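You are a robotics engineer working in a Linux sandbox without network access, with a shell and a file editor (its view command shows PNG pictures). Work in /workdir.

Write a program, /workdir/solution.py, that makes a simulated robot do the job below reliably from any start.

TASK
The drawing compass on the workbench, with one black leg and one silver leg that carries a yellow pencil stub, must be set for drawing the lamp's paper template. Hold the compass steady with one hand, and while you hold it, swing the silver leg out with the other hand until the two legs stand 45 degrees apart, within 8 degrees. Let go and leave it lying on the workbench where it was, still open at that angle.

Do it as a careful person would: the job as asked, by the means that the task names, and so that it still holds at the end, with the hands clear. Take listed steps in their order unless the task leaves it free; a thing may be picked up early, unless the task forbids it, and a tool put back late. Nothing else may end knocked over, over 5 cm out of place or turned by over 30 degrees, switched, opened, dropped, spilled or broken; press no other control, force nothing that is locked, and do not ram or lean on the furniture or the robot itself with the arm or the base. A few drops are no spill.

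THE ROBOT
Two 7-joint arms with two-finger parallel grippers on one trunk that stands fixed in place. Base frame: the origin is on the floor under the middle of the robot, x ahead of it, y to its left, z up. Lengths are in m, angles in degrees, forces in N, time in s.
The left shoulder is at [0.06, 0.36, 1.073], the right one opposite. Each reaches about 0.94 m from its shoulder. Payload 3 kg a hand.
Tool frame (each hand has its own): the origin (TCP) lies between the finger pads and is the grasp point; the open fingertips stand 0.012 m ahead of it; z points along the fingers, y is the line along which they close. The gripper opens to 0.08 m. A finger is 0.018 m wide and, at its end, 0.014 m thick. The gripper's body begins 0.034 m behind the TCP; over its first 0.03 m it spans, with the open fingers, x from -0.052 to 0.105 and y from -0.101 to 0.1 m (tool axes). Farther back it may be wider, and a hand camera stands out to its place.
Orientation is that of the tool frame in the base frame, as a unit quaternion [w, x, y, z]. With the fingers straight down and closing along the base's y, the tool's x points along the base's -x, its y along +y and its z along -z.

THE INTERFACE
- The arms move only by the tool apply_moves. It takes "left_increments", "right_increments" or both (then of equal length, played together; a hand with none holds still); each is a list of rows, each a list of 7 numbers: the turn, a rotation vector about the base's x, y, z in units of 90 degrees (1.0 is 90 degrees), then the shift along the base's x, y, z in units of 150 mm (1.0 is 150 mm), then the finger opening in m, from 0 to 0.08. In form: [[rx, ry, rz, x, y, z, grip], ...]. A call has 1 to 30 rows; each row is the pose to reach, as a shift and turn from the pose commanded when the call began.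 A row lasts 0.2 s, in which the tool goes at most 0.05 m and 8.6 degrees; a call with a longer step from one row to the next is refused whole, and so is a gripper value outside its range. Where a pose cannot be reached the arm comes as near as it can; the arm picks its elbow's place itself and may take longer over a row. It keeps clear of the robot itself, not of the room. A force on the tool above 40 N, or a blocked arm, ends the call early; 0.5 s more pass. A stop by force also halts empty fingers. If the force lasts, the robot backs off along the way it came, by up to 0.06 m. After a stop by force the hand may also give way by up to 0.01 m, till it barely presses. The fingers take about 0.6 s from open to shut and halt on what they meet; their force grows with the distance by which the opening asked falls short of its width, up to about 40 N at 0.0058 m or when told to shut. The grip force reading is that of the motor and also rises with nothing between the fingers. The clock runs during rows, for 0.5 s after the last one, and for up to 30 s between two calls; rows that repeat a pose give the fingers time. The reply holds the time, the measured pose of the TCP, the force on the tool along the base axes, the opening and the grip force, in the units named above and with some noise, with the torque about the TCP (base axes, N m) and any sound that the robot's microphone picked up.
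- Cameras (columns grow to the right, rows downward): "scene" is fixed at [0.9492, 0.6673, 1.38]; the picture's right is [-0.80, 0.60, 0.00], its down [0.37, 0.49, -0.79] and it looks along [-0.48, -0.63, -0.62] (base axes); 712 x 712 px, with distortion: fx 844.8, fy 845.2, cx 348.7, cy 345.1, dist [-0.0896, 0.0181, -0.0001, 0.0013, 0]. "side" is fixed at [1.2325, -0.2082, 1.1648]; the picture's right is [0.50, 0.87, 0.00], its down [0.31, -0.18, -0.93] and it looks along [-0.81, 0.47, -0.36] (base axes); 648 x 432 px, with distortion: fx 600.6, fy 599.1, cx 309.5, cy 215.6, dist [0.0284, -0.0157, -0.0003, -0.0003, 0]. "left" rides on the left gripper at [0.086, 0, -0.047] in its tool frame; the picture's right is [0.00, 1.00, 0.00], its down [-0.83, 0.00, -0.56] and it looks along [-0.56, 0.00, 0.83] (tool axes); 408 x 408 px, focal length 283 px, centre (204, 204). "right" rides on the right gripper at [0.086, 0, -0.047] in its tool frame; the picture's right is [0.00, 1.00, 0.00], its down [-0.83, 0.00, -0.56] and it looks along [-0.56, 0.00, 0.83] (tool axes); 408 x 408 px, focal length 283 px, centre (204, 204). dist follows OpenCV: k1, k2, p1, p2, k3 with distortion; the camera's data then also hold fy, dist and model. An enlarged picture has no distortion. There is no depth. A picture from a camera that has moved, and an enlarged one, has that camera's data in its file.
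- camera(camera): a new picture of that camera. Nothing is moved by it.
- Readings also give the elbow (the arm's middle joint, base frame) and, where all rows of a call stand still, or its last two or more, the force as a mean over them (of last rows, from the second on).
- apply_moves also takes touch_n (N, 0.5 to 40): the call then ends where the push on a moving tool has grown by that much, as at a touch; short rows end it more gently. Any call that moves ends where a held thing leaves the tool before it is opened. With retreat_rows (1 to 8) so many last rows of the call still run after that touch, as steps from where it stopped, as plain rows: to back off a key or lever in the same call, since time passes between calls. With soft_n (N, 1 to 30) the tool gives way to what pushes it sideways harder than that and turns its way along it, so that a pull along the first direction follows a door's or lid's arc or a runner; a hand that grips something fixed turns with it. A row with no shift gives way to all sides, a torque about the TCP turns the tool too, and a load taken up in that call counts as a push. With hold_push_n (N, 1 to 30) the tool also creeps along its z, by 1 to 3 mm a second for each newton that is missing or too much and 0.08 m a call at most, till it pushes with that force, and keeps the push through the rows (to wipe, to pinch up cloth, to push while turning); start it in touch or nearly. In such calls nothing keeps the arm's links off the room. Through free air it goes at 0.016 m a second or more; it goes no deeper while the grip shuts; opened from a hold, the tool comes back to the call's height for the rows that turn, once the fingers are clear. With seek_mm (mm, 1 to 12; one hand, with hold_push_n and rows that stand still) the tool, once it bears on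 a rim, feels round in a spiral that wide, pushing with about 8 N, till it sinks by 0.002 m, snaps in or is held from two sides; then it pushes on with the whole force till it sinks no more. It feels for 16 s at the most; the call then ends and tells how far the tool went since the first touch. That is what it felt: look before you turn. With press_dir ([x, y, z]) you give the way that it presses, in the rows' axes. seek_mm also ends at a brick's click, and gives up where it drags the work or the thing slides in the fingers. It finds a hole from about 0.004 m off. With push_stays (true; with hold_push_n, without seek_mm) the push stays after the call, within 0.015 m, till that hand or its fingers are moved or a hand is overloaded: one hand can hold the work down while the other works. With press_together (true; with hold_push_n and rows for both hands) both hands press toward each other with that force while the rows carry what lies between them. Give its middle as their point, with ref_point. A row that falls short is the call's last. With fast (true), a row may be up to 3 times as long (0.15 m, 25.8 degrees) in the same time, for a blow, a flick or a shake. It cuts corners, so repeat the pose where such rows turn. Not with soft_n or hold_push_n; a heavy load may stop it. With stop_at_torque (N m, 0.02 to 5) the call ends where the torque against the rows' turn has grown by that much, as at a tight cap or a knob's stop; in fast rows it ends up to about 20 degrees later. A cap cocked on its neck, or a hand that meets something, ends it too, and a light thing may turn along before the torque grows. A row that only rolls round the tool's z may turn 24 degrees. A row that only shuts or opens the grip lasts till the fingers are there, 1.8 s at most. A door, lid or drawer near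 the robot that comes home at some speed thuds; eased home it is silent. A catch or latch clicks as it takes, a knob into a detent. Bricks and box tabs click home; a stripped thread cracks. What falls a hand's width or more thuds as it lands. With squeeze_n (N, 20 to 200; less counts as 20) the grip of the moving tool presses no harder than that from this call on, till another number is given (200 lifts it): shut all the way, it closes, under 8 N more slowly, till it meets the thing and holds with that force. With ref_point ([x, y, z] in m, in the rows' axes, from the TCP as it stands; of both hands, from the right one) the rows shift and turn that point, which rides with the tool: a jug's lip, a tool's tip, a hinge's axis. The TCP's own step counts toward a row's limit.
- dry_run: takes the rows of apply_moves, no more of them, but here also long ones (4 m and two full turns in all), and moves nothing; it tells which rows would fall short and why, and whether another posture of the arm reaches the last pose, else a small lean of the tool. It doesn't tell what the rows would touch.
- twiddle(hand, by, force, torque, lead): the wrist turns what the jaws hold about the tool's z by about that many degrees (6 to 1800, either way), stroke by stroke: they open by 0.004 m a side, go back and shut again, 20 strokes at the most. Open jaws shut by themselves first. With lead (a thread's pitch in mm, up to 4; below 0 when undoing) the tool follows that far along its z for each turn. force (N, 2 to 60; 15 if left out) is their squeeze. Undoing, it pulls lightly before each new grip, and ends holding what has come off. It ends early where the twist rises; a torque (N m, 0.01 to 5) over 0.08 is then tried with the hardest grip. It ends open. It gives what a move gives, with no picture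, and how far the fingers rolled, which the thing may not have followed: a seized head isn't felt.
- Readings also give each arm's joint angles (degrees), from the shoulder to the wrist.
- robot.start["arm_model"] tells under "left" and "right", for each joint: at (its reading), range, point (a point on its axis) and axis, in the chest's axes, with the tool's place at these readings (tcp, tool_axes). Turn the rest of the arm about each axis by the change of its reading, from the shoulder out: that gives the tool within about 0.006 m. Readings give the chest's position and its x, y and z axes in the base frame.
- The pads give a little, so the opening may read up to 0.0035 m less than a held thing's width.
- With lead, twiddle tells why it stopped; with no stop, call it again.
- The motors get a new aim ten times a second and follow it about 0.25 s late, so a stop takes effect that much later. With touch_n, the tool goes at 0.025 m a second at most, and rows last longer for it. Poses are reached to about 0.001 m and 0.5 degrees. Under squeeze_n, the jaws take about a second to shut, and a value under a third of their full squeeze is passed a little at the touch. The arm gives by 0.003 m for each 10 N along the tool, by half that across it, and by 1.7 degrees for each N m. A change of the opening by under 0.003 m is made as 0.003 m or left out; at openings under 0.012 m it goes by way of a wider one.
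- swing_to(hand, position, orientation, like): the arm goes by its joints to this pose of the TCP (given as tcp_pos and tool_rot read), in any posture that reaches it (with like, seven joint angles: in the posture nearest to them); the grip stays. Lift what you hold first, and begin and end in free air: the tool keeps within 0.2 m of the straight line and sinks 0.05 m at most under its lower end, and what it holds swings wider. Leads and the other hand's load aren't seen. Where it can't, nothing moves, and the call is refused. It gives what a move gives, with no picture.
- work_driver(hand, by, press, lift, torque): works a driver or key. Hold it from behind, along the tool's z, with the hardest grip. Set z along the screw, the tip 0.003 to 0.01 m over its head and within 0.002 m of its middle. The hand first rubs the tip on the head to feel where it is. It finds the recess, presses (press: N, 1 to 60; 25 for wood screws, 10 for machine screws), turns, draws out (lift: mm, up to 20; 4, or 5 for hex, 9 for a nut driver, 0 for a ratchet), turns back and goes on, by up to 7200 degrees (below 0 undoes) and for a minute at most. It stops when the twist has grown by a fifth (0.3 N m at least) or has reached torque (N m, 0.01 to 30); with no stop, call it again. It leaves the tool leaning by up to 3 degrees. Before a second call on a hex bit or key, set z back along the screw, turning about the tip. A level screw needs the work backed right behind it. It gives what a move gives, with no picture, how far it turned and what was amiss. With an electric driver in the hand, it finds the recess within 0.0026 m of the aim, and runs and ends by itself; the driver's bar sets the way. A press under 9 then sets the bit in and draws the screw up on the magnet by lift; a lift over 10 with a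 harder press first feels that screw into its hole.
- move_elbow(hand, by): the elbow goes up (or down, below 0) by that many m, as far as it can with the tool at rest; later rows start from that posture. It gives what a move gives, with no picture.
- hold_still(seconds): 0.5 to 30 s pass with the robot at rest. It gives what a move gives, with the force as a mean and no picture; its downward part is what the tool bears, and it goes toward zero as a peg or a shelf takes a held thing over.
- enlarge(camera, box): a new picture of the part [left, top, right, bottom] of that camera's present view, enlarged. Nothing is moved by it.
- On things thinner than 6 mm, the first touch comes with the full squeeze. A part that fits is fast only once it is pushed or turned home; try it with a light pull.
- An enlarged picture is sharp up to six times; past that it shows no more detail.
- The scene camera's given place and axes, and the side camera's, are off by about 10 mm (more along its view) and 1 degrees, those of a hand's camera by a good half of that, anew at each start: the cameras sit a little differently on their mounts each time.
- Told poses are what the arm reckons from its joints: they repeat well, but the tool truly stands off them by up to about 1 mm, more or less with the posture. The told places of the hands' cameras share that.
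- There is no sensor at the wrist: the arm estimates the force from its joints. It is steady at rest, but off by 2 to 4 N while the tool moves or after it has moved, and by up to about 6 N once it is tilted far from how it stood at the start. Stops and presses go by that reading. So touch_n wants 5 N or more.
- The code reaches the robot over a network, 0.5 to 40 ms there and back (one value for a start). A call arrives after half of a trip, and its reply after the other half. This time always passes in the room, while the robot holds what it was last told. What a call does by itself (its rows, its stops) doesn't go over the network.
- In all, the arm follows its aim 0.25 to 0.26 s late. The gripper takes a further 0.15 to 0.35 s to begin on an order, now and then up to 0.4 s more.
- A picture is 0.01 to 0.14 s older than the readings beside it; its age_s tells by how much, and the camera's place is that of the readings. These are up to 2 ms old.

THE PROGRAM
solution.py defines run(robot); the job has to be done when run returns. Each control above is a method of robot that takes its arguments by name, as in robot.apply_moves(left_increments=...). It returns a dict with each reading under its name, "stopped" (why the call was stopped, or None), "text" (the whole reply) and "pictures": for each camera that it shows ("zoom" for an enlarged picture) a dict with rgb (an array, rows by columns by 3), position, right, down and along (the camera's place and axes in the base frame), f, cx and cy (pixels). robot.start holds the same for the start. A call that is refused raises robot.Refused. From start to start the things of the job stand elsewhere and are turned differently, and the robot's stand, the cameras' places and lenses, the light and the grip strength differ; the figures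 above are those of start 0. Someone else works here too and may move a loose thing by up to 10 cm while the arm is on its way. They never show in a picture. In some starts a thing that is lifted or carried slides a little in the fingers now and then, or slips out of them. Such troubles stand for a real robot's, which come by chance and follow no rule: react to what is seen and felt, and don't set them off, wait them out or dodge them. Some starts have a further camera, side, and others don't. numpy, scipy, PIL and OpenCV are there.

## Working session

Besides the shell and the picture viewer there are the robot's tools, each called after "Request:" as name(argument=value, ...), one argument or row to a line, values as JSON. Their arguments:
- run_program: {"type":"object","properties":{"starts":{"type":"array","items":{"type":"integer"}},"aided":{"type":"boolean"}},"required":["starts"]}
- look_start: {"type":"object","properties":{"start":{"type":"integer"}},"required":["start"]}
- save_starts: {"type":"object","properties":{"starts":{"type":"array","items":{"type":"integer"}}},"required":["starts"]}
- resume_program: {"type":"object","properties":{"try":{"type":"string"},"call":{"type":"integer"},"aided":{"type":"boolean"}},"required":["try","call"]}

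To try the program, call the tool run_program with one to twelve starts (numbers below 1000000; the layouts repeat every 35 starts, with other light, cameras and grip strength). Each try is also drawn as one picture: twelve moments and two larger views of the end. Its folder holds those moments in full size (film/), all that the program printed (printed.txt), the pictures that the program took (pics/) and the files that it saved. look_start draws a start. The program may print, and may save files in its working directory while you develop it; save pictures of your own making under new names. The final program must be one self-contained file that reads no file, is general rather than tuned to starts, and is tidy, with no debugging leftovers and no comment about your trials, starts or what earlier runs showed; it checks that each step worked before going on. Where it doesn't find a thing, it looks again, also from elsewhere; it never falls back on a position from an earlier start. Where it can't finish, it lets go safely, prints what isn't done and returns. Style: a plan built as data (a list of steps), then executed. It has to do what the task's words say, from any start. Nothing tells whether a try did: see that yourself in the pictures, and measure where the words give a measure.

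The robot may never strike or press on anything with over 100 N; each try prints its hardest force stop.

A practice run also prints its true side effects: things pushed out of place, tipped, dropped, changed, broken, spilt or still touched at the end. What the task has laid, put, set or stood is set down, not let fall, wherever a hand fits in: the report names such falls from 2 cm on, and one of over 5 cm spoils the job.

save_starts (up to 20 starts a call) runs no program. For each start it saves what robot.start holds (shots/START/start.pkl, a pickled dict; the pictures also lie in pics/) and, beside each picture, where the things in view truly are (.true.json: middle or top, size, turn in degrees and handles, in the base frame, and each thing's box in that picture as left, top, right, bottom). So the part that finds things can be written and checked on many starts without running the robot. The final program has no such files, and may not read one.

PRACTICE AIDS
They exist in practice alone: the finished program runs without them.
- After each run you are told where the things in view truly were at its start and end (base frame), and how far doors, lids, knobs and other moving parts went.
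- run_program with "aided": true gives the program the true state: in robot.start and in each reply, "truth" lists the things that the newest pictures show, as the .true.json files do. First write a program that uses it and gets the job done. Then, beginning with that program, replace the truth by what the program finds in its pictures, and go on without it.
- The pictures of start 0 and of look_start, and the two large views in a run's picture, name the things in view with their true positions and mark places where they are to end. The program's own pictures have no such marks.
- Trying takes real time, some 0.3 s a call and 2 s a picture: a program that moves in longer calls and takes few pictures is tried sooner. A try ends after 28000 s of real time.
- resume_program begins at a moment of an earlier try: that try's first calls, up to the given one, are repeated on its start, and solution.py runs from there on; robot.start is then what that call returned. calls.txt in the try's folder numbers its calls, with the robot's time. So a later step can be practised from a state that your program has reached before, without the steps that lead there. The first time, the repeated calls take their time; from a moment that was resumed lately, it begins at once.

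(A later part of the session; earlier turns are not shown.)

```bash
cd /workdir && sed -n 1,32p runs/035_start604/dev.txt | cut -c1-170; echo ...; grep -E 'fit|feel|shut|take l' runs/035_start604/dev.txt | sed -n 18,50p | cut -c1-150; echo; for d in runs/02[01]_* runs/03[15]_*; do echo -n "$(basename $d | cut -c10-) "; grep -E 'take .:body' $d/dev.txt | head -1 | sed -E 's/.*take (.):body:([a-z0-9-]+).* g=([0-9.]+),([0-9.]+).*err=\[([-0-9.]+), ([-0-9.]+).*/\1 \2 g=\3,\4 ex=\5 ey=\6/' | tr '\n' ' '; echo; done | paste - - 
```

```text
    find 1 0.69 [22.4, -18.4, 33.6, -0.3, -0.6]
    find 3 0.53 [9.6, 0.9, -1.1, 0.2, 0.9]
    fit 1 score 0.83 guess [9.6, 0.9, -1.1, 0.2, 0.9] -> [5.6, -1.0, 4.6, 1.2, 1.5]
survey (0.878 0.073 322 13) err [7.6, -0.0, 1.7, 0.7, 1.2] edge 0.67 0.0 inside 0.196 things 10550 t 38.6
plan [('take', 'l:body:out14'), ('slide', '(0.818 0.073 272 13)', 'l:body:out14'), ('take', 'r:leg:out19'), ('swing', 'r:leg:out19'), ('secure', 'l:body:out14', 'r:leg:ou
    fit 1 score 0.44 guess [7.6, -0.0, 1.7, 0.7, 1.2] -> [1.0, -0.4, 1.7, -0.1, 0.0]
    feel -1.2
    fit 1 score 0.4 guess [1.0, -0.4, 0.6, -0.1, 0.0] -> [2.1, -0.4, 0.6, -0.1, -0.2]
    shut 0.0054
  take l:body:out14 t=55.3 w=0.0054,0.0244 g=27.8,0.0 Mz=-0.04,0.01 true=(0.877 0.074 -39 12) err=[-4.3, -0.4, 0.6, -0.1, -0.2]
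  slide (0.818 0.073 272 13) l:body:out14 t=61.3 w=0.0054,0.0244 g=28.2,0.1 Mz=-0.01,0.04 true=(0.819 0.070 -88 12) err=[-3.8, -0.1, 0.6, -0.3, -0.2]
    fit 1 score 0.84 guess [-4.8, -0.1, 0.6, -0.3, -0.2] -> [-0.4, -2.6, 0.6, 1.3, -0.2]
    feel -0.3
    shut 0.0062
  take r:leg:out19 t=77.8 w=0.0054,0.0062 g=28.6,28.3 Mz=0.01,-0.31 true=(0.819 0.069 -88 12) err=[-0.4, -2.6, 0.6, 1.3, -0.2]
    lead 23.8 t=80.0 w=0.0066,0.0066 g=28.0,27.4 Mz=-0.39,0.6 true=(0.811 0.073 -94 12) err=[2.3, 7.7, 0.6, 7.3, 11.7]
    lead 35.8 t=82.2 w=0.0084,0.0086 g=27.9,28.1 Mz=-0.45,0.63 true=(0.805 0.076 -100 12) err=[4.2, 17.8, 0.6, 13.3, 23.6]
    lead 13.9 t=84.3 w=0.0056,0.006 g=28.3,28.3 Mz=-0.14,-0.11 true=(0.817 0.069 -89 12) err=[-0.3, -1.6, 0.6, 2.3, 1.6]
Setback: the hold on the stem gives too much.
retreat [('leave', 'right'), ('leave', 'left')]
  leave right t=94.1 w=0.0054,0.024 g=28.0,0.1 Mz=0.04,0.0 true=(0.819 0.070 -88 12) err=[-3.6, -0.5, 0.6, -0.1, 1.6]
  leave left t=103.3 w=0.0244,0.024 g=0.1,0.1 Mz=0.12,-0.08 true=(0.818 0.070 -88 12) err=[-3.6, 0.5, 0.6, -0.1, 1.6]
    find 3 0.82 [5.8, 4.7, 2.1, -0.2, 0.1]
    fit 1 score 0.97 guess [5.8, 4.7, 2.1, -0.2, 0.1] -> [5.4, 4.9, 2.2, -0.3, 0.3]
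survey (0.823 0.064 272 12) err [5.6, 4.8, 2.2, -0.3, 0.2] edge 0.642 0.0 inside 0.169 things 10147 t 118.5
plan [('take', 'l:body:out19'), ('take', 'r:leg:out14'), ('swing', 'r:leg:out14'), ('secure', 'l:body:out19', 'r:leg:out14'), ('leave', 'right'), ('slide', '(0.878 0.073 
    fit 1 score 0.48 guess [5.6, 4.8, 2.2, -0.3, 0.2] -> [2.3, 0.3, 2.2, 0.1, 0.4]
    feel -1.6
    fit 1 score 0.42 guess [2.3, 0.3, 0.5, 0.1, 0.4] -> [4.2, 0.2, 0.5, 0.3, 0.7]
    shut 0.0054
  take l:body:out19 t=135.4 w=0.0054,0.024 g=27.8,0.1 Mz=-0.15,0.07 true=(0.818 0.060 -88 12) err=[-5.8, 0.6, 0.5, 0.3, 0.7]
    fit 1 score 0.85 guess [-5.8, 0.6, 0.5, 0.3, 0.7] -> [1.4, -2.2, 0.5, 0.9, -0.4]
...
    shut 0.006
    fit 1 score 0.97 guess [5.8, 3.7, 2.8, -0.1, -0.0] -> [5.3, 4.1, 2.4, -0.3, 0.2]
    fit 1 score 0.49 guess [5.5, 3.9, 2.6, -0.2, 0.1] -> [1.0, -0.0, 2.6, 0.0, 0.1]
    feel -2.1
    fit 1 score 0.4 guess [1.0, -0.0, 0.5, 0.0, 0.1] -> [3.6, -0.2, 0.5, 0.3, 0.4]
    shut 0.0054
  take l:body:out19 t=211.5 w=0.0054,0.024 g=27.2,0.1 Mz=-0.01,-0.05 true=(0.818 0.054 -88 12) err=[-3.4, 0.1, 0.5, 0.3, 0.4]
    fit 1 score 0.84 guess [-3.4, 0.1, 0.5, 0.3, 0.4] -> [1.0, -2.2, 0.5, 1.1, -0.4]
    feel -0.2
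    shut 0.006
    fit 1 score 0.97 guess [5.5, 5.3, 1.4, 0.1, 0.1] -> [5.0, 5.2, 2.2, -0.1, 0.3]
    fit 1 score 0.49 guess [5.2, 5.2, 1.8, -0.0, 0.2] -> [1.5, 0.6, 1.8, 0.4, 0.2]
    feel -1.3
    fit 1 score 0.41 guess [1.5, 0.6, 0.5, 0.4, 0.2] -> [3.0, 0.5, 0.5, 0.5, 0.6]
    shut 0.0054
  take l:body:out19 t=286.9 w=0.0054,0.024 g=27.9,0.1 Mz=0.0,0.11 true=(0.817 0.046 -88 12) err=[-6.0, 0.8, 0.5, 0.5, 0.6]
    fit 1 score 0.93 guess [-5.0, 0.8, 0.5, 0.5, 0.6] -> [2.1, -2.5, 0.5, 0.9, -0.4]
    feel -0.2
    shut 0.006
    fit 1 score 0.97 guess [5.7, 4.1, 2.1, -0.0, 0.1] -> [5.2, 4.0, 2.5, -0.2, 0.2]
    fit 1 score 0.53 guess [5.5, 4.1, 2.3, -0.1, 0.1] -> [1.2, -0.4, 2.3, 0.2, 0.8]
    feel -1.6
    fit 1 score 0.47 guess [1.2, -0.4, 0.7, 0.2, 0.8] -> [2.8, -0.5, 0.7, 0.3, 1.3]
    shut 0.0054
  take l:body:out14 t=360.7 w=0.0054,0.0238 g=27.7,0.2 Mz=0.08,0.05 true=(0.817 0.039 -88 13) err=[-5.2, -0.2, 0.7, 0.3, 1.3]
    fit 1 score 0.86 guess [-5.7, 0.4, 0.7, -0.1, 1.3] -> [0.9, -3.0, 0.7, 0.8, -0.3]
    feel -0.3
    shut 0.006
    fit 1 score 0.98 guess [6.9, 5.2, 0.9, -0.6, 0.2] -> [5.9, 4.8, 2.2, -0.7, 0.2]
    fit 1 score 0.53 guess [6.4, 5.0, 1.6, -0.7, 0.2] -> [2.6, 0.2, 1.6, -0.4, 0.7]
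    feel -1.0
    fit 1 score 0.49 guess [2.6, 0.2, 0.6, -0.4, 0.7] -> [3.6, 0.2, 0.6, -0.3, 1.1]
    shut 0.0054

248 l out14 g=44.1,44.4 ex=0.9 ey=-0.1 	283 l out14 g=39.1,38.9 ex=-0.2 ey=0.4 
318 l out14 g=32.2,32.1 ex=-0.1 ey=0.4 	353 l out14 g=45.1,45.3 ex=-0.8 ey=1.0 
75 l out19 g=37.1,0.0 ex=-2.7 ey=-0.5 	76 r out14 g=36.3,36.6 ex=0.7 ey=-0.2 
77 l out14 g=30.9,0.1 ex=-1.5 ey=-0.6 	79 l out14 g=34.6,0.0 ex=-2.2 ey=0.6 
80 l out19 g=38.2,0.1 ex=-2.0 ey=0.4 	81 r out19 g=39.9,39.6 ex=0.4 ey=-0.2 
82 l out19 g=38.1,0.1 ex=-2.0 ey=0.1 	83 l out19 g=29.0,28.8 ex=0.5 ey=-1.1 
103 l out14 g=41.2,0.1 ex=-2.4 ey=0.3 	106 l out14 g=30.2,0.1 ex=-2.1 ey=0.9 
111 r out14 g=36.4,36.7 ex=0.2 ey=-0.2 	114 l out14 g=37.6,0.1 ex=-1.7 ey=-0.2 
76 r out14 g=36.5,36.5 ex=-0.2 ey=-0.1 	84 r out14 g=37.4,38.0 ex=-2.2 ey=-0.2 
85 r out14 g=0.1,40.3 ex=-1.5 ey=-0.1 	86 l out14 g=35.3,0.1 ex=-1.2 ey=-0.3 
87 r out8 g=0.0,30.5 ex=-1.2 ey=-0.4 	88 r out14 g=0.1,35.1 ex=-1.3 ey=-0.5 
89 l out14 g=31.8,0.1 ex=-1.8 ey=-0.1 	94 l out14 g=34.9,0.0 ex=-2.7 ey=0.8 
424 l out14 g=32.8,0.1 ex=-1.8 ey=0.6 	459 l out14 g=42.3,0.0 ex=0.4 ey=-0.5 
461 r out14 g=29.5,29.0 ex=-0.5 ey=0.4 	463 r out8c5 g=0.1,41.3 ex=-0.7 ey=0.4 
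494 l out14 g=43.0,0.1 ex=-0.5 ey=0.5 	529 l out14 g=37.2,0.0 ex=-1.3 ey=0.4 
604 l out14 g=27.8,0.0 ex=-4.3 ey=-0.4 	612 r out8 g=0.1,36.1 ex=-0.7 ey=0.3 
614 l out14 g=34.0,0.0 ex=-2.8 ey=-0.1 	620 r out14 g=28.7,29.4 ex=0.4 ey=-0.6 
622 r out14 g=30.2,30.0 ex=-0.8 ey=0.3 	
```

```bash
cd /workdir && cmp solution.py solution_final.py && echo "solution.py = final build"; cut -c1-40 runs/035_start604/calls.txt | sed -n 1,75p | paste - - - - -; grep -n 'def take' -A62 src/d_job.py
```

```text
solution.py = final build
1 3.3 s apply_moves	2 5.4 s apply_moves	3 5.4 s camera	4 8.7 s apply_moves	5 10.6 s apply_moves
6 10.6 s camera	7 11.1 s camera	8 20.9 s apply_moves	9 21.0 s camera	10 22.8 s apply_moves
11 22.8 s camera	12 24.6 s apply_moves	13 24.6 s camera	14 32.3 s enlarge	15 38.6 s apply_moves
16 39.5 s dry_run	17 44.0 s apply_moves	18 44.1 s camera	19 47.0 s apply_moves	20 50.0 s apply_moves
21 50.9 s apply_moves	22 52.2 s apply_moves	23 53.2 s apply_moves	24 55.3 s apply_moves	25 55.4 s dry_run
26 61.3 s apply_moves	27 61.6 s dry_run	28 66.7 s apply_moves	29 66.8 s camera	30 69.8 s apply_moves
31 72.7 s apply_moves	32 73.6 s apply_moves	33 74.9 s apply_moves	34 75.9 s apply_moves	35 77.8 s apply_moves
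36 77.9 s dry_run	37 80.0 s apply_moves	38 80.0 s dry_run	39 82.2 s apply_moves	40 82.2 s dry_run
41 84.3 s apply_moves	42 86.3 s apply_moves	43 88.6 s apply_moves	44 88.9 s dry_run	45 94.1 s apply_moves
46 96.0 s apply_moves	47 98.1 s apply_moves	48 98.4 s dry_run	49 103.3 s apply_moves	50 107.0 s apply_moves
51 107.0 s camera	52 109.0 s apply_moves	53 109.0 s camera	54 110.8 s apply_moves	55 110.8 s camera
56 112.4 s enlarge	57 118.5 s apply_moves	58 119.1 s dry_run	59 124.2 s apply_moves	60 124.3 s camera
61 127.1 s apply_moves	62 130.2 s apply_moves	63 131.1 s apply_moves	64 132.5 s apply_moves	65 133.5 s apply_moves
66 135.4 s apply_moves	67 135.7 s dry_run	68 140.8 s apply_moves	69 140.8 s camera	70 143.9 s apply_moves
71 146.8 s apply_moves	72 147.8 s apply_moves	73 149.1 s apply_moves	74 150.1 s apply_moves	75 152.0 s apply_moves
230:    def take(self, grip):
231-        """Grip a part at the bench's level, which the first hand feels."""
232-        first, view = not self.holds(), self.hover(grip)
233-        self.sight(view, self.compass, HEIGHT_KNOWN)
234-        floor = self.compass.z + self.feel_bench(grip)
235-        if first and np.isfinite(floor):
236-            self.sight(view, self.compass._replace(z=floor), HEIGHT_KNOWN)
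237-            self.heights = [floor]
238-        self.close_on(grip, max(floor + SKIM - self.compass.z, 0))
239-
240-    def catch(self, grip):
241-        """Grip a part that sags over the bench's edge, at the height where it is seen."""
242-        self.sight(self.hover(grip), self.compass, PLACE_KNOWN)
243-        self.arms.opening[grip.hand] = NARROW
244-        self.close_on(grip, max(self.feel_bench(grip) + SKIM, -2 * MM))
245-
246-    def feel_bench(self, grip):
247-        """Let the fingertips down till they touch twice alike; returns how much higher than expected."""
248-        arms, hand, tool = self.arms, grip.hand, tool_for(grip, self.compass)
249-        arms.go(hand, shift(z=LIFT) @ tool, 0.005, touch_n=8)
250-        last = np.inf
251-        for _ in range(4):
252-            if not arms.sink(hand, shift(z=-8 * MM) @ tool):
253-                return -np.inf
254-            height = arms.tool(hand)[2, 3] - tool[2, 3]
255-            if abs(height - last) < 0.7 * MM and height < 6.5 * MM:
256-                return height
257-            last = height
258-            arms.go(hand, shift(z=height + 3 * MM) @ tool)
259-        raise Setback(f"something is under the {hand} hand's fingers")
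260-
261-    def close_on(self, grip, height):
262-        """Shut the jaws; where they catch the hub or the clamp, try again a little farther out."""
263-        arms, hand = self.arms, grip.hand
264-        opening = arms.opening[hand]
265-        for _ in range(3):
266-            tool = shift(z=height) @ tool_for(grip, self.compass)
267-            arms.go(hand, tool)
268-            arms.jaws(hand, 0.0)
269-            if arms.width(hand) < THICKEST[grip.part]:
270-                break
271-            arms.jaws(hand, opening)
272-            outward = tool[:2, 3] - self.compass.middle()[:2]
273-            self.compass = self.compass.slid(*outward / norm(outward) * 3 * MM, 0)
274-        if not THINNEST < arms.width(hand) < THICKEST[grip.part]:
275-            raise Setback(f"the {hand} hand has no proper hold")
276-        self.at_work[hand], self.touched = grip, True
277-
278-    def lead(self, grips, stages, limit):
279-        """Move the gripped parts through these stages, pushing no harder than the limit."""
280-        paths = {}
281-        for hand, part, _ in grips:
282-            held = np.linalg.solve(self.compass.frame(part), self.arms.tool(hand))
283-            paths[hand] = [stage.frame(part) @ held for stage in stages]
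284-        if not self.arms.can_follow(paths):
285-            raise Setback("an arm can't make that move")
286-        self.arms.follow(paths, touch_n=limit)
287-        self.compass = stages[-1]
288-        if len(self.holds()) < len(self.at_work):
289-            raise Setback("the compass has slipped out of the fingers")
290-
291-    def slide(self, place, *grips):
292-        far, turn = self.compass.offset(place)
```

```bash
cd /workdir && ls && wc -l src/*.py && cat src/d_job.py
```

```text
body.py
bundle.py
core.py
h.py
mk.sh
mont.py
pics
rect.py
rs.sh
runs
shots
solution.py
solution_024.py
solution_027.py
solution_final.py
src
src_009
src_010
src_018
src_021
start0
summ.py
t1.py
t2.py
t3.py
t4.py
tb.py
tc.py
tdry.py
te.py
te2.py
te3.py
tf.py
th.py
th2.py
tl.py
tm.py
tp.py
tp2.py
tq.py
ts.py
tu.py
tu2.py
tu3.py
tu4.py
tv.py
tw.py
tx.py
ty.py
tz.py
tz2.py
tz3.py
vis.py
x_dry.py
x_gap.py
x_hold.py
x_look.py
  152 src/a_head.py
  369 src/b_vision.py
  324 src/c_plan.py
  418 src/d_job.py
    7 src/y_perturb.py
   66 src/z_dev.py
 1336 total


# ------------------------------------------------------------------ moving

ALOFT = 1.06
GIVE = 0.15 * MM    # of an arm, for each N across the tool
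STANDBY = {hand: shift(0.42, 1.25 * shoulder[1], ALOFT) @ DOWN for hand, shoulder in SHOULDER.items()}
FINGERS = (np.array([(-11, 12, -38), (-11, -32, -38)]) * MM, np.array([(9, 32, 12), (9, -12, 12)]) * MM)


def glide(hand, start, end, step=0.03):
    """Poses along the straight line, turning the way that the wrist's roll allows."""
    headings = [np.degrees(np.arctan2(-tool[0, 1], tool[1, 1])) for tool in (start, end)]
    roll = wrist_roll(hand, end) - wrist_roll(hand, start)
    turn = roll + wrap(headings[1] - headings[0] - roll)
    tilt = (rotation_of(start).inv() * rotation_of(spin("z", -turn) @ end)).as_rotvec()
    way = (end - start)[:3, 3]
    count = int(max(norm(way) / step, (abs(turn) + np.degrees(norm(tilt))) / 5.5)) + 1
    return [shift(*(start[:3, 3] + t * way)) @ spin("z", t * turn)
            @ turned(rotation_of(start) * Rotation.from_rotvec(t * tilt))
            for t in np.arange(1, count + 1) / count]


class Arms:
    """The robot's two arms, moved by absolute poses."""

    def __init__(self, robot):
        self.robot, self.reading = robot, robot.start
        self.opening = {hand: 0.08 for hand in SHOULDER}
        self.mounts = {hand: Mount() for hand in SHOULDER}
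        for hand, mount in self.mounts.items():
            mount.learn(View(robot.start["pictures"][hand]), self.tool(hand), self.width(hand))

    def tool(self, hand):
        w, *xyz = self.reading[hand + "_tool_rot"]
        return shift(*self.reading[hand + "_tcp_pos"]) @ turned(Rotation.from_quat([*xyz, w]))

    def width(self, hand):
        return self.reading[hand + "_gripper_width"]

    def rows(self, paths):
        """The arguments for a move along paths, which give equally many poses for each moving hand."""
        def row(hand, pose):
            start = self.tool(hand)
            turn = rotation_of(pose @ np.linalg.inv(start)).as_rotvec(degrees=True)
            return np.r_[turn / 90, (pose - start)[:3, 3] / 0.15, self.opening[hand]].tolist()

        return {hand + "_increments": [row(hand, pose) for pose in poses] for hand, poses in paths.items()}

    def play(self, paths, **options):
        """Go along the paths; returns why the hands stopped early, or None."""
        for first in range(0, max(map(len, paths.values())), 30):
            rows = self.rows({hand: poses[first:first + 30] for hand, poses in paths.items()})
            self.reading = self.robot.apply_moves(**rows, **options)
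            if self.reading["stopped"]:
                break
        return self.reading["stopped"]

    def follow(self, paths, **options):
        """Go along the paths and make sure of arriving."""
        stopped = self.play({hand: poses + poses[-1:] for hand, poses in paths.items()}, **options)
        if stopped:
            raise Setback(f"a move ended early ({stopped})")
        leeway = 5 * MM + GIVE * options.get("touch_n", 0)
        for hand, poses in paths.items():
            miss = np.linalg.solve(poses[-1], self.tool(hand))
            if norm(miss[:3, 3]) > leeway or np.degrees(rotation_of(miss).magnitude()) > 4:
                raise Setback(f"the {hand} hand fell short")

    def go(self, hand, goal, step=0.03, **options):
        self.follow({hand: glide(hand, self.tool(hand), goal, step)}, **options)

    def sink(self, hand, goal):
        """Go slowly toward the goal; returns whether the hand touched something on the way."""
        return bool(self.play({hand: glide(hand, self.tool(hand), goal, 2 * MM)}, touch_n=5))

    def can_follow(self, paths):
        sparse = {hand: poses[::-1][::len(poses) // 30 + 1][::-1] for hand, poses in paths.items()}
        return "would fall short" not in self.robot.dry_run(**self.rows(sparse))["text"]

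    def travel(self, hand, goal, bench):
        """Go through free air, by way of the point that keeps best clear of the other hand and the things."""
        start, other = self.tool(hand), self.tool(OTHER[hand])
        low = min(start, goal, key=lambda tool: tool[2, 3])

        def route(up, out, bearing):
            via = shift(out * np.cos(bearing), out * np.sin(bearing), up) @ low
            return glide(hand, start, via) + glide(hand, via, goal)

        def cost(poses):
            tools = np.array(poses)
            room = np.minimum([hand_gap(tool, other) for tool in tools], arm_gap(hand, tools, other) + 0.03)
            return (len(poses) + np.sum(np.maximum(0.06 - room, 0) ** 2) / 0.01 ** 2 + 1e4 * (room.min() < 5 * MM)
                    + 1e3 * (spare_reach(hand, tools).min() < 0) + bench.crowding(moved(tools, HAND_POINTS)).max())

        asides = [(0, 0), *itertools.product((0.07, 0.16), np.arange(8) * np.pi / 4)]
        routes = sorted((route(up, *aside) for up in (0.04, 0.13) for aside in asides), key=cost)
        self.follow({hand: next((poses for poses in routes[:10] if self.can_follow({hand: poses})), routes[0])})

    def jaws(self, hand, opening):
        self.opening[hand] = opening
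        self.play({hand: [self.tool(hand)] * 5})

    def look(self, hand):
        """A picture from the hand's camera, which also teaches how that camera sits."""
        view = View(self.robot.camera(camera=hand)["pictures"][hand])
        self.mounts[hand].learn(view, self.tool(hand), self.width(hand))
        view.blinds = [(self.tool(OTHER[hand]), HAND_LOW, HAND_HIGH)]
        if self.opening[hand] == OPENING:
            view.blinds.append((self.tool(hand), *FINGERS))
        return view

    def look_closer(self, hand, view, point):
        middle, half = view.project(point), 105 * view.pixels_per_mm(point)
        corner = np.clip(middle - half, 0, np.maximum(view.size - 2 * half, 0))
        box = np.r_[corner, np.minimum(corner + 2 * half, view.size)].astype(int).tolist()
        return View(self.robot.enlarge(camera=hand, box=box)["pictures"]["zoom"])

    def corrected(self, hand, view):
        return view.remounted(self.tool(hand), self.mounts[hand].error)


# ----------------------------------------------------------------- the job

ROUNDS = 10
GOOD_ENOUGH = 5.0   # an opening seen this near the goal is left as it is
BENCH_HEIGHTS = np.arange(0.66, 0.91, 0.03)
THINNEST, THICKEST = 2 * MM, {"body": 7.5 * MM, "leg": 9 * MM}
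SKIM = 0.7 * MM     # the fingertips' height over the bench
HOP = 10 * MM       # an overhanging compass is lifted so much, to clear the bench's edge
PRYING = 4.3 / MM   # the stem's turn in the fingers, per widening of the jaws
MOST_PRYING = 11.0  # turned farther than this, the stem would leave the fingers
HEIGHT_KNOWN, PLACE_KNOWN = np.array([(10, 10, 0.1), (0.5, 0.5, 3)]) * MM
Sighting = namedtuple("Sighting", "score compass bench")


class Job:
    """What is known of the compass and the hands, and the steps that a plan can name."""

    def __init__(self, robot):
        self.robot, self.arms = robot, Arms(robot)
        self.compass = self.bench = self.home = self.rest = None
        self.heights = BENCH_HEIGHTS
        self.touched = False
        self.flex, self.last_swing = 1.0, 0
        self.at_work = {}
        self.shunned = []

    # Looking

    def calibrate(self, hand):
        """Show a hand's camera its finger pads as they stand over a grip."""
        self.park(hand)
        self.arms.jaws(hand, OPENING)
        self.arms.look(hand)

    def likely_places(self):
        """Where to look for the compass: where it was last, where a fixed camera shows it, all over the bench."""
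        if self.compass:
            yield self.compass.middle()
        for camera in ("scene", "side"):
            if camera in self.robot.start["pictures"]:
                view = View(self.robot.camera(camera=camera)["pictures"][camera])
                _, compass = find([view], (0.8, 0.0), 0.5, self.heights[::2])
                if compass:
                    yield compass.middle()
        for x, y in itertools.product((0.8, 0.62), (0.15, -0.15, 0.4, -0.4)):
            yield np.array([x, y, np.median(self.heights)])

    def view_from_above(self, place):
        """Look at a place from three sides, and closer at what may be the compass."""
        arms = self.arms
        hand = min(SHOULDER, key=lambda hand: norm(place - SHOULDER[hand]))
        dx, dy, _ = place - SHOULDER[hand]
        ray = shift(*SHOULDER[hand][:2], ALOFT) @ spin("z", np.degrees(np.arctan2(dy, dx)))
        ahead = min(np.hypot(dx, dy) - 0.07, 0.77)
        self.park(OTHER[hand])
        arms.opening[hand] = 0.08
        views = []
        for back, aside in ((0.07, 0.05), (0.07, -0.05), (0.0, 0.0)):
            arms.go(hand, ray @ shift(ahead - back, aside) @ DOWN @ spin("y", -10))
            views.insert(0, arms.look(hand))
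        views = [arms.corrected(hand, view) for view in views]
        score, rough = find(views, place, 0.3, self.heights)
        sighting = Sighting(score, None, None)
        if rough:
            close = arms.corrected(hand, arms.look_closer(hand, views[0], rough.middle()))
            _, fine = fit([close], rough, np.array([0.02, 0.02, 0.01, 10, 10]))
            sighting = Sighting(score, Compass(*np.mean([rough, fine], 0)), Bench(views, rough))
        self.park(hand)
        return sighting

    def survey(self):
        best = Sighting(0.0, None, None)
        for place in self.likely_places():
            sighting = self.view_from_above(place)
            if sighting.compass and norm((sighting.compass.middle() - place)[:2]) > 0.07:
                sighting = self.view_from_above(sighting.compass.middle())
            best = max(best, sighting, key=lambda sighting: sighting.score)
            if best.score > 0.44:
                break
        if not best.compass:
            raise Setback("the compass is nowhere to be seen")
        self.compass, self.bench = best.compass, best.bench
        if not self.touched:
            self.home = self.rest = self.compass
        self.flex = np.clip(self.flex + self.last_swing * (GOAL - self.compass.angle), -4, 8)
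        self.last_swing = 0

    def sight(self, view, guess, doubt):
        """From just above the grip: make sure that the compass is still there, and just where."""
        score, compass = fit([view], guess, np.array([*doubt, 5, 2]))
        far, turn = self.compass.offset(compass)
        if score < 0.27 or far > 0.014 or turn > 12:
            raise Setback("the compass isn't where it should be")
        self.compass = compass

    # Steps

    def holds(self):
        return [grip for hand, grip in self.at_work.items() if grip and self.arms.width(hand) > THINNEST]

    def hover(self, grip):
        """Bring the open hand over its grip; returns what its camera sees."""
        self.at_work[grip.hand] = None
        self.arms.opening[grip.hand] = OPENING
        self.arms.travel(grip.hand, tool_for(grip, self.compass) @ HOVER, self.bench)
        return self.arms.corrected(grip.hand, self.arms.look(grip.hand))

    def take(self, grip):
        """Grip a part at the bench's level, which the first hand feels."""
        first, view = not self.holds(), self.hover(grip)
        self.sight(view, self.compass, HEIGHT_KNOWN)
        floor = self.compass.z + self.feel_bench(grip)
        if first and np.isfinite(floor):
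            self.sight(view, self.compass._replace(z=floor), HEIGHT_KNOWN)
            self.heights = [floor]
        self.close_on(grip, max(floor + SKIM - self.compass.z, 0))

    def catch(self, grip):
        """Grip a part that sags over the bench's edge, at the height where it is seen."""
        self.sight(self.hover(grip), self.compass, PLACE_KNOWN)
        self.arms.opening[grip.hand] = NARROW
        self.close_on(grip, max(self.feel_bench(grip) + SKIM, -2 * MM))

    def feel_bench(self, grip):
        """Let the fingertips down till they touch twice alike; returns how much higher than expected."""
        arms, hand, tool = self.arms, grip.hand, tool_for(grip, self.compass)
        arms.go(hand, shift(z=LIFT) @ tool, 0.005, touch_n=8)
        last = np.inf
        for _ in range(4):
            if not arms.sink(hand, shift(z=-8 * MM) @ tool):
                return -np.inf
            height = arms.tool(hand)[2, 3] - tool[2, 3]
            if abs(height - last) < 0.7 * MM and height < 6.5 * MM:
                return height
            last = height
            arms.go(hand, shift(z=height + 3 * MM) @ tool)
        raise Setback(f"something is under the {hand} hand's fingers")

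    def close_on(self, grip, height):
        """Shut the jaws; where they catch the hub or the clamp, try again a little farther out."""
        arms, hand = self.arms, grip.hand
        opening = arms.opening[hand]
        for _ in range(3):
            tool = shift(z=height) @ tool_for(grip, self.compass)
            arms.go(hand, tool)
            arms.jaws(hand, 0.0)
            if arms.width(hand) < THICKEST[grip.part]:
                break
            arms.jaws(hand, opening)
            outward = tool[:2, 3] - self.compass.middle()[:2]
            self.compass = self.compass.slid(*outward / norm(outward) * 3 * MM, 0)
        if not THINNEST < arms.width(hand) < THICKEST[grip.part]:
            raise Setback(f"the {hand} hand has no proper hold")
        self.at_work[hand], self.touched = grip, True

    def lead(self, grips, stages, limit):
        """Move the gripped parts through these stages, pushing no harder than the limit."""
        paths = {}
        for hand, part, _ in grips:
            held = np.linalg.solve(self.compass.frame(part), self.arms.tool(hand))
            paths[hand] = [stage.frame(part) @ held for stage in stages]
        if not self.arms.can_follow(paths):
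            raise Setback("an arm can't make that move")
        self.arms.follow(paths, touch_n=limit)
        self.compass = stages[-1]
        if len(self.holds()) < len(self.at_work):
            raise Setback("the compass has slipped out of the fingers")

    def slide(self, place, *grips):
        far, turn = self.compass.offset(place)
        stages = self.compass.way_to(place._replace(angle=self.compass.angle), int(far / 0.006 + turn / 3) + 2)
        self.lead(grips, stages[1:], 12)

    def carry(self, place, grip):
        """Lift the compass clear of the bench's edge, take it to the place and set it down."""
        level = self.compass.z
        self.lead([grip], [self.compass._replace(z=level + HOP)], 12)
        self.slide(place, grip)
        self.arms.sink(grip.hand, shift(z=-HOP) @ self.arms.tool(grip.hand))
        self.compass = self.compass._replace(z=level)

    def secure(self, *grips):
        """Before one hand lets go: where the compass could fall, both slide it farther onto the bench."""
        place = self.planner().haven(grips)
        if place:
            self.slide(place, *grips)

    def swing(self, grip):
        """Swing the leg past the goal by as much as the hold on the stem gives, and ease back.

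        The hand also twists and pushes the pencil, which takes load off that hold;
        it does so more as the stem pries the jaws apart, but keeps clear of the other hand.
        """
        arms, holder, start = self.arms, OTHER[grip.hand], self.compass
        held = np.linalg.solve(start.frame("leg"), arms.tool(grip.hand))
        way, snug = np.sign(GOAL - start.angle), arms.width(holder)
        angle, prying, urge = start.angle, 0.0, 4.0
        while prying < MOST_PRYING and (rest := way * (GOAL - angle) + self.flex + prying) > 1.5:
            aim = angle + way * min(rest, 8)
            stages = [start._replace(angle=aim).urged(way * by) for by in np.linspace(urge, 0, 9)]
            stages = [stage for stage in stages if hand_gap(stage.frame("leg") @ held, arms.tool(holder)) > 10 * MM]
            if not stages:
                break
            self.lead([grip], self.compass.way_to(stages[0], 7)[1:] + stages[:1], 30)
            angle, prying = aim, PRYING * (arms.width(holder) - snug)
            urge = np.clip(3 + prying, urge, 8)
        eased = start._replace(angle=angle - way * (self.flex + prying))
        self.lead([grip], self.compass.way_to(eased, 8)[1:], 30)
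        if abs(eased.angle - GOAL) > 4:
            raise Setback("the hold on the stem gives too much")
        self.last_swing = way

    def leave(self, hand):
        """Let go and get clear."""
        arms, tool = self.arms, self.arms.tool(hand)
        self.at_work[hand] = None
        if not arms.opening[hand]:
            arms.jaws(hand, OPENING if self.bench.inside(tool[:3, 3]) > 0 else NARROW)
            if arms.width(hand) < arms.opening[hand] - 4 * MM:
                raise Setback(f"the {hand} hand doesn't open")
        if tool[2, 3] < self.compass.z + 0.04:
            free = shift(z=LIFT) @ tool
            arms.follow({hand: glide(hand, tool, free, 0.005) + glide(hand, free, tool @ HOVER, 0.015)})
        arms.travel(hand, STANDBY[hand], self.bench)
        del self.at_work[hand]

    def park(self, hand):
        if norm((self.arms.tool(hand) - STANDBY[hand])[:3, 3]) > 0.01:
            self.arms.go(hand, STANDBY[hand])

    # Rounds

    def planner(self):
        return Planner(self.bench, self.compass, self.home, self.shunned)

    def plan(self):
        """The steps that are still to do."""
        planner, (far, turn) = self.planner(), self.rest.offset(self.compass)
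        if abs(self.compass.angle - GOAL) > GOOD_ENOUGH:
            plan = planner.opening()
            plan = plan if plan.steps else planner.fetching()
        elif far > 0.012 or turn > 8:
            plan = planner.moving(planner.homes())
        else:
            return []
        if not plan.steps:
            raise Setback("the hands can't get at the compass where it lies")
        self.rest = plan.rest or self.home
        return plan.steps

    def retreat(self):
        """The steps that get the hands clear, the empty ones first."""
        holds = self.holds()
        steps = [("leave", hand) for hand, grip in self.at_work.items() if grip not in holds]
        if holds:
            self.compass = as_held(holds[0], self.arms.tool(holds[0].hand), self.compass)
            steps += self.planner().stowing(holds)
        return steps

    def shortfall(self):
        if not self.compass:
            return "the compass wasn't found"
        if abs(self.compass.angle - GOAL) > GOOD_ENOUGH:
            return f"the compass isn't opened to {GOAL:.0f} degrees"
        return "the opened compass isn't seen lying in its place"

    def execute(self, steps):
        for name, *arguments in steps:
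            try:
                getattr(self, name)(*arguments)
            except Setback:
                self.shunned += [grip for grip in arguments if isinstance(grip, Grip)]
                raise


def run(robot):
    job = Job(robot)
    troubles = (Setback, robot.Refused)
    preparations = [("calibrate", "left"), ("calibrate", "right")]
    for _ in range(ROUNDS):
        try:
            job.execute([*preparations, ("survey",)])
            preparations = []
            steps = job.plan()
            if not steps:
                print(f"Done: the compass lies in its place, open at {job.compass.angle:.0f} degrees.")
                return
            job.execute(steps)
        except troubles as trouble:
            print(f"Setback: {trouble}.")
            for step in job.retreat():
                try:
                    job.execute([step])
                except troubles as further:
                    print(f"Setback while letting go: {further}.")
    print(f"Not done: {job.shortfall()}.")
```

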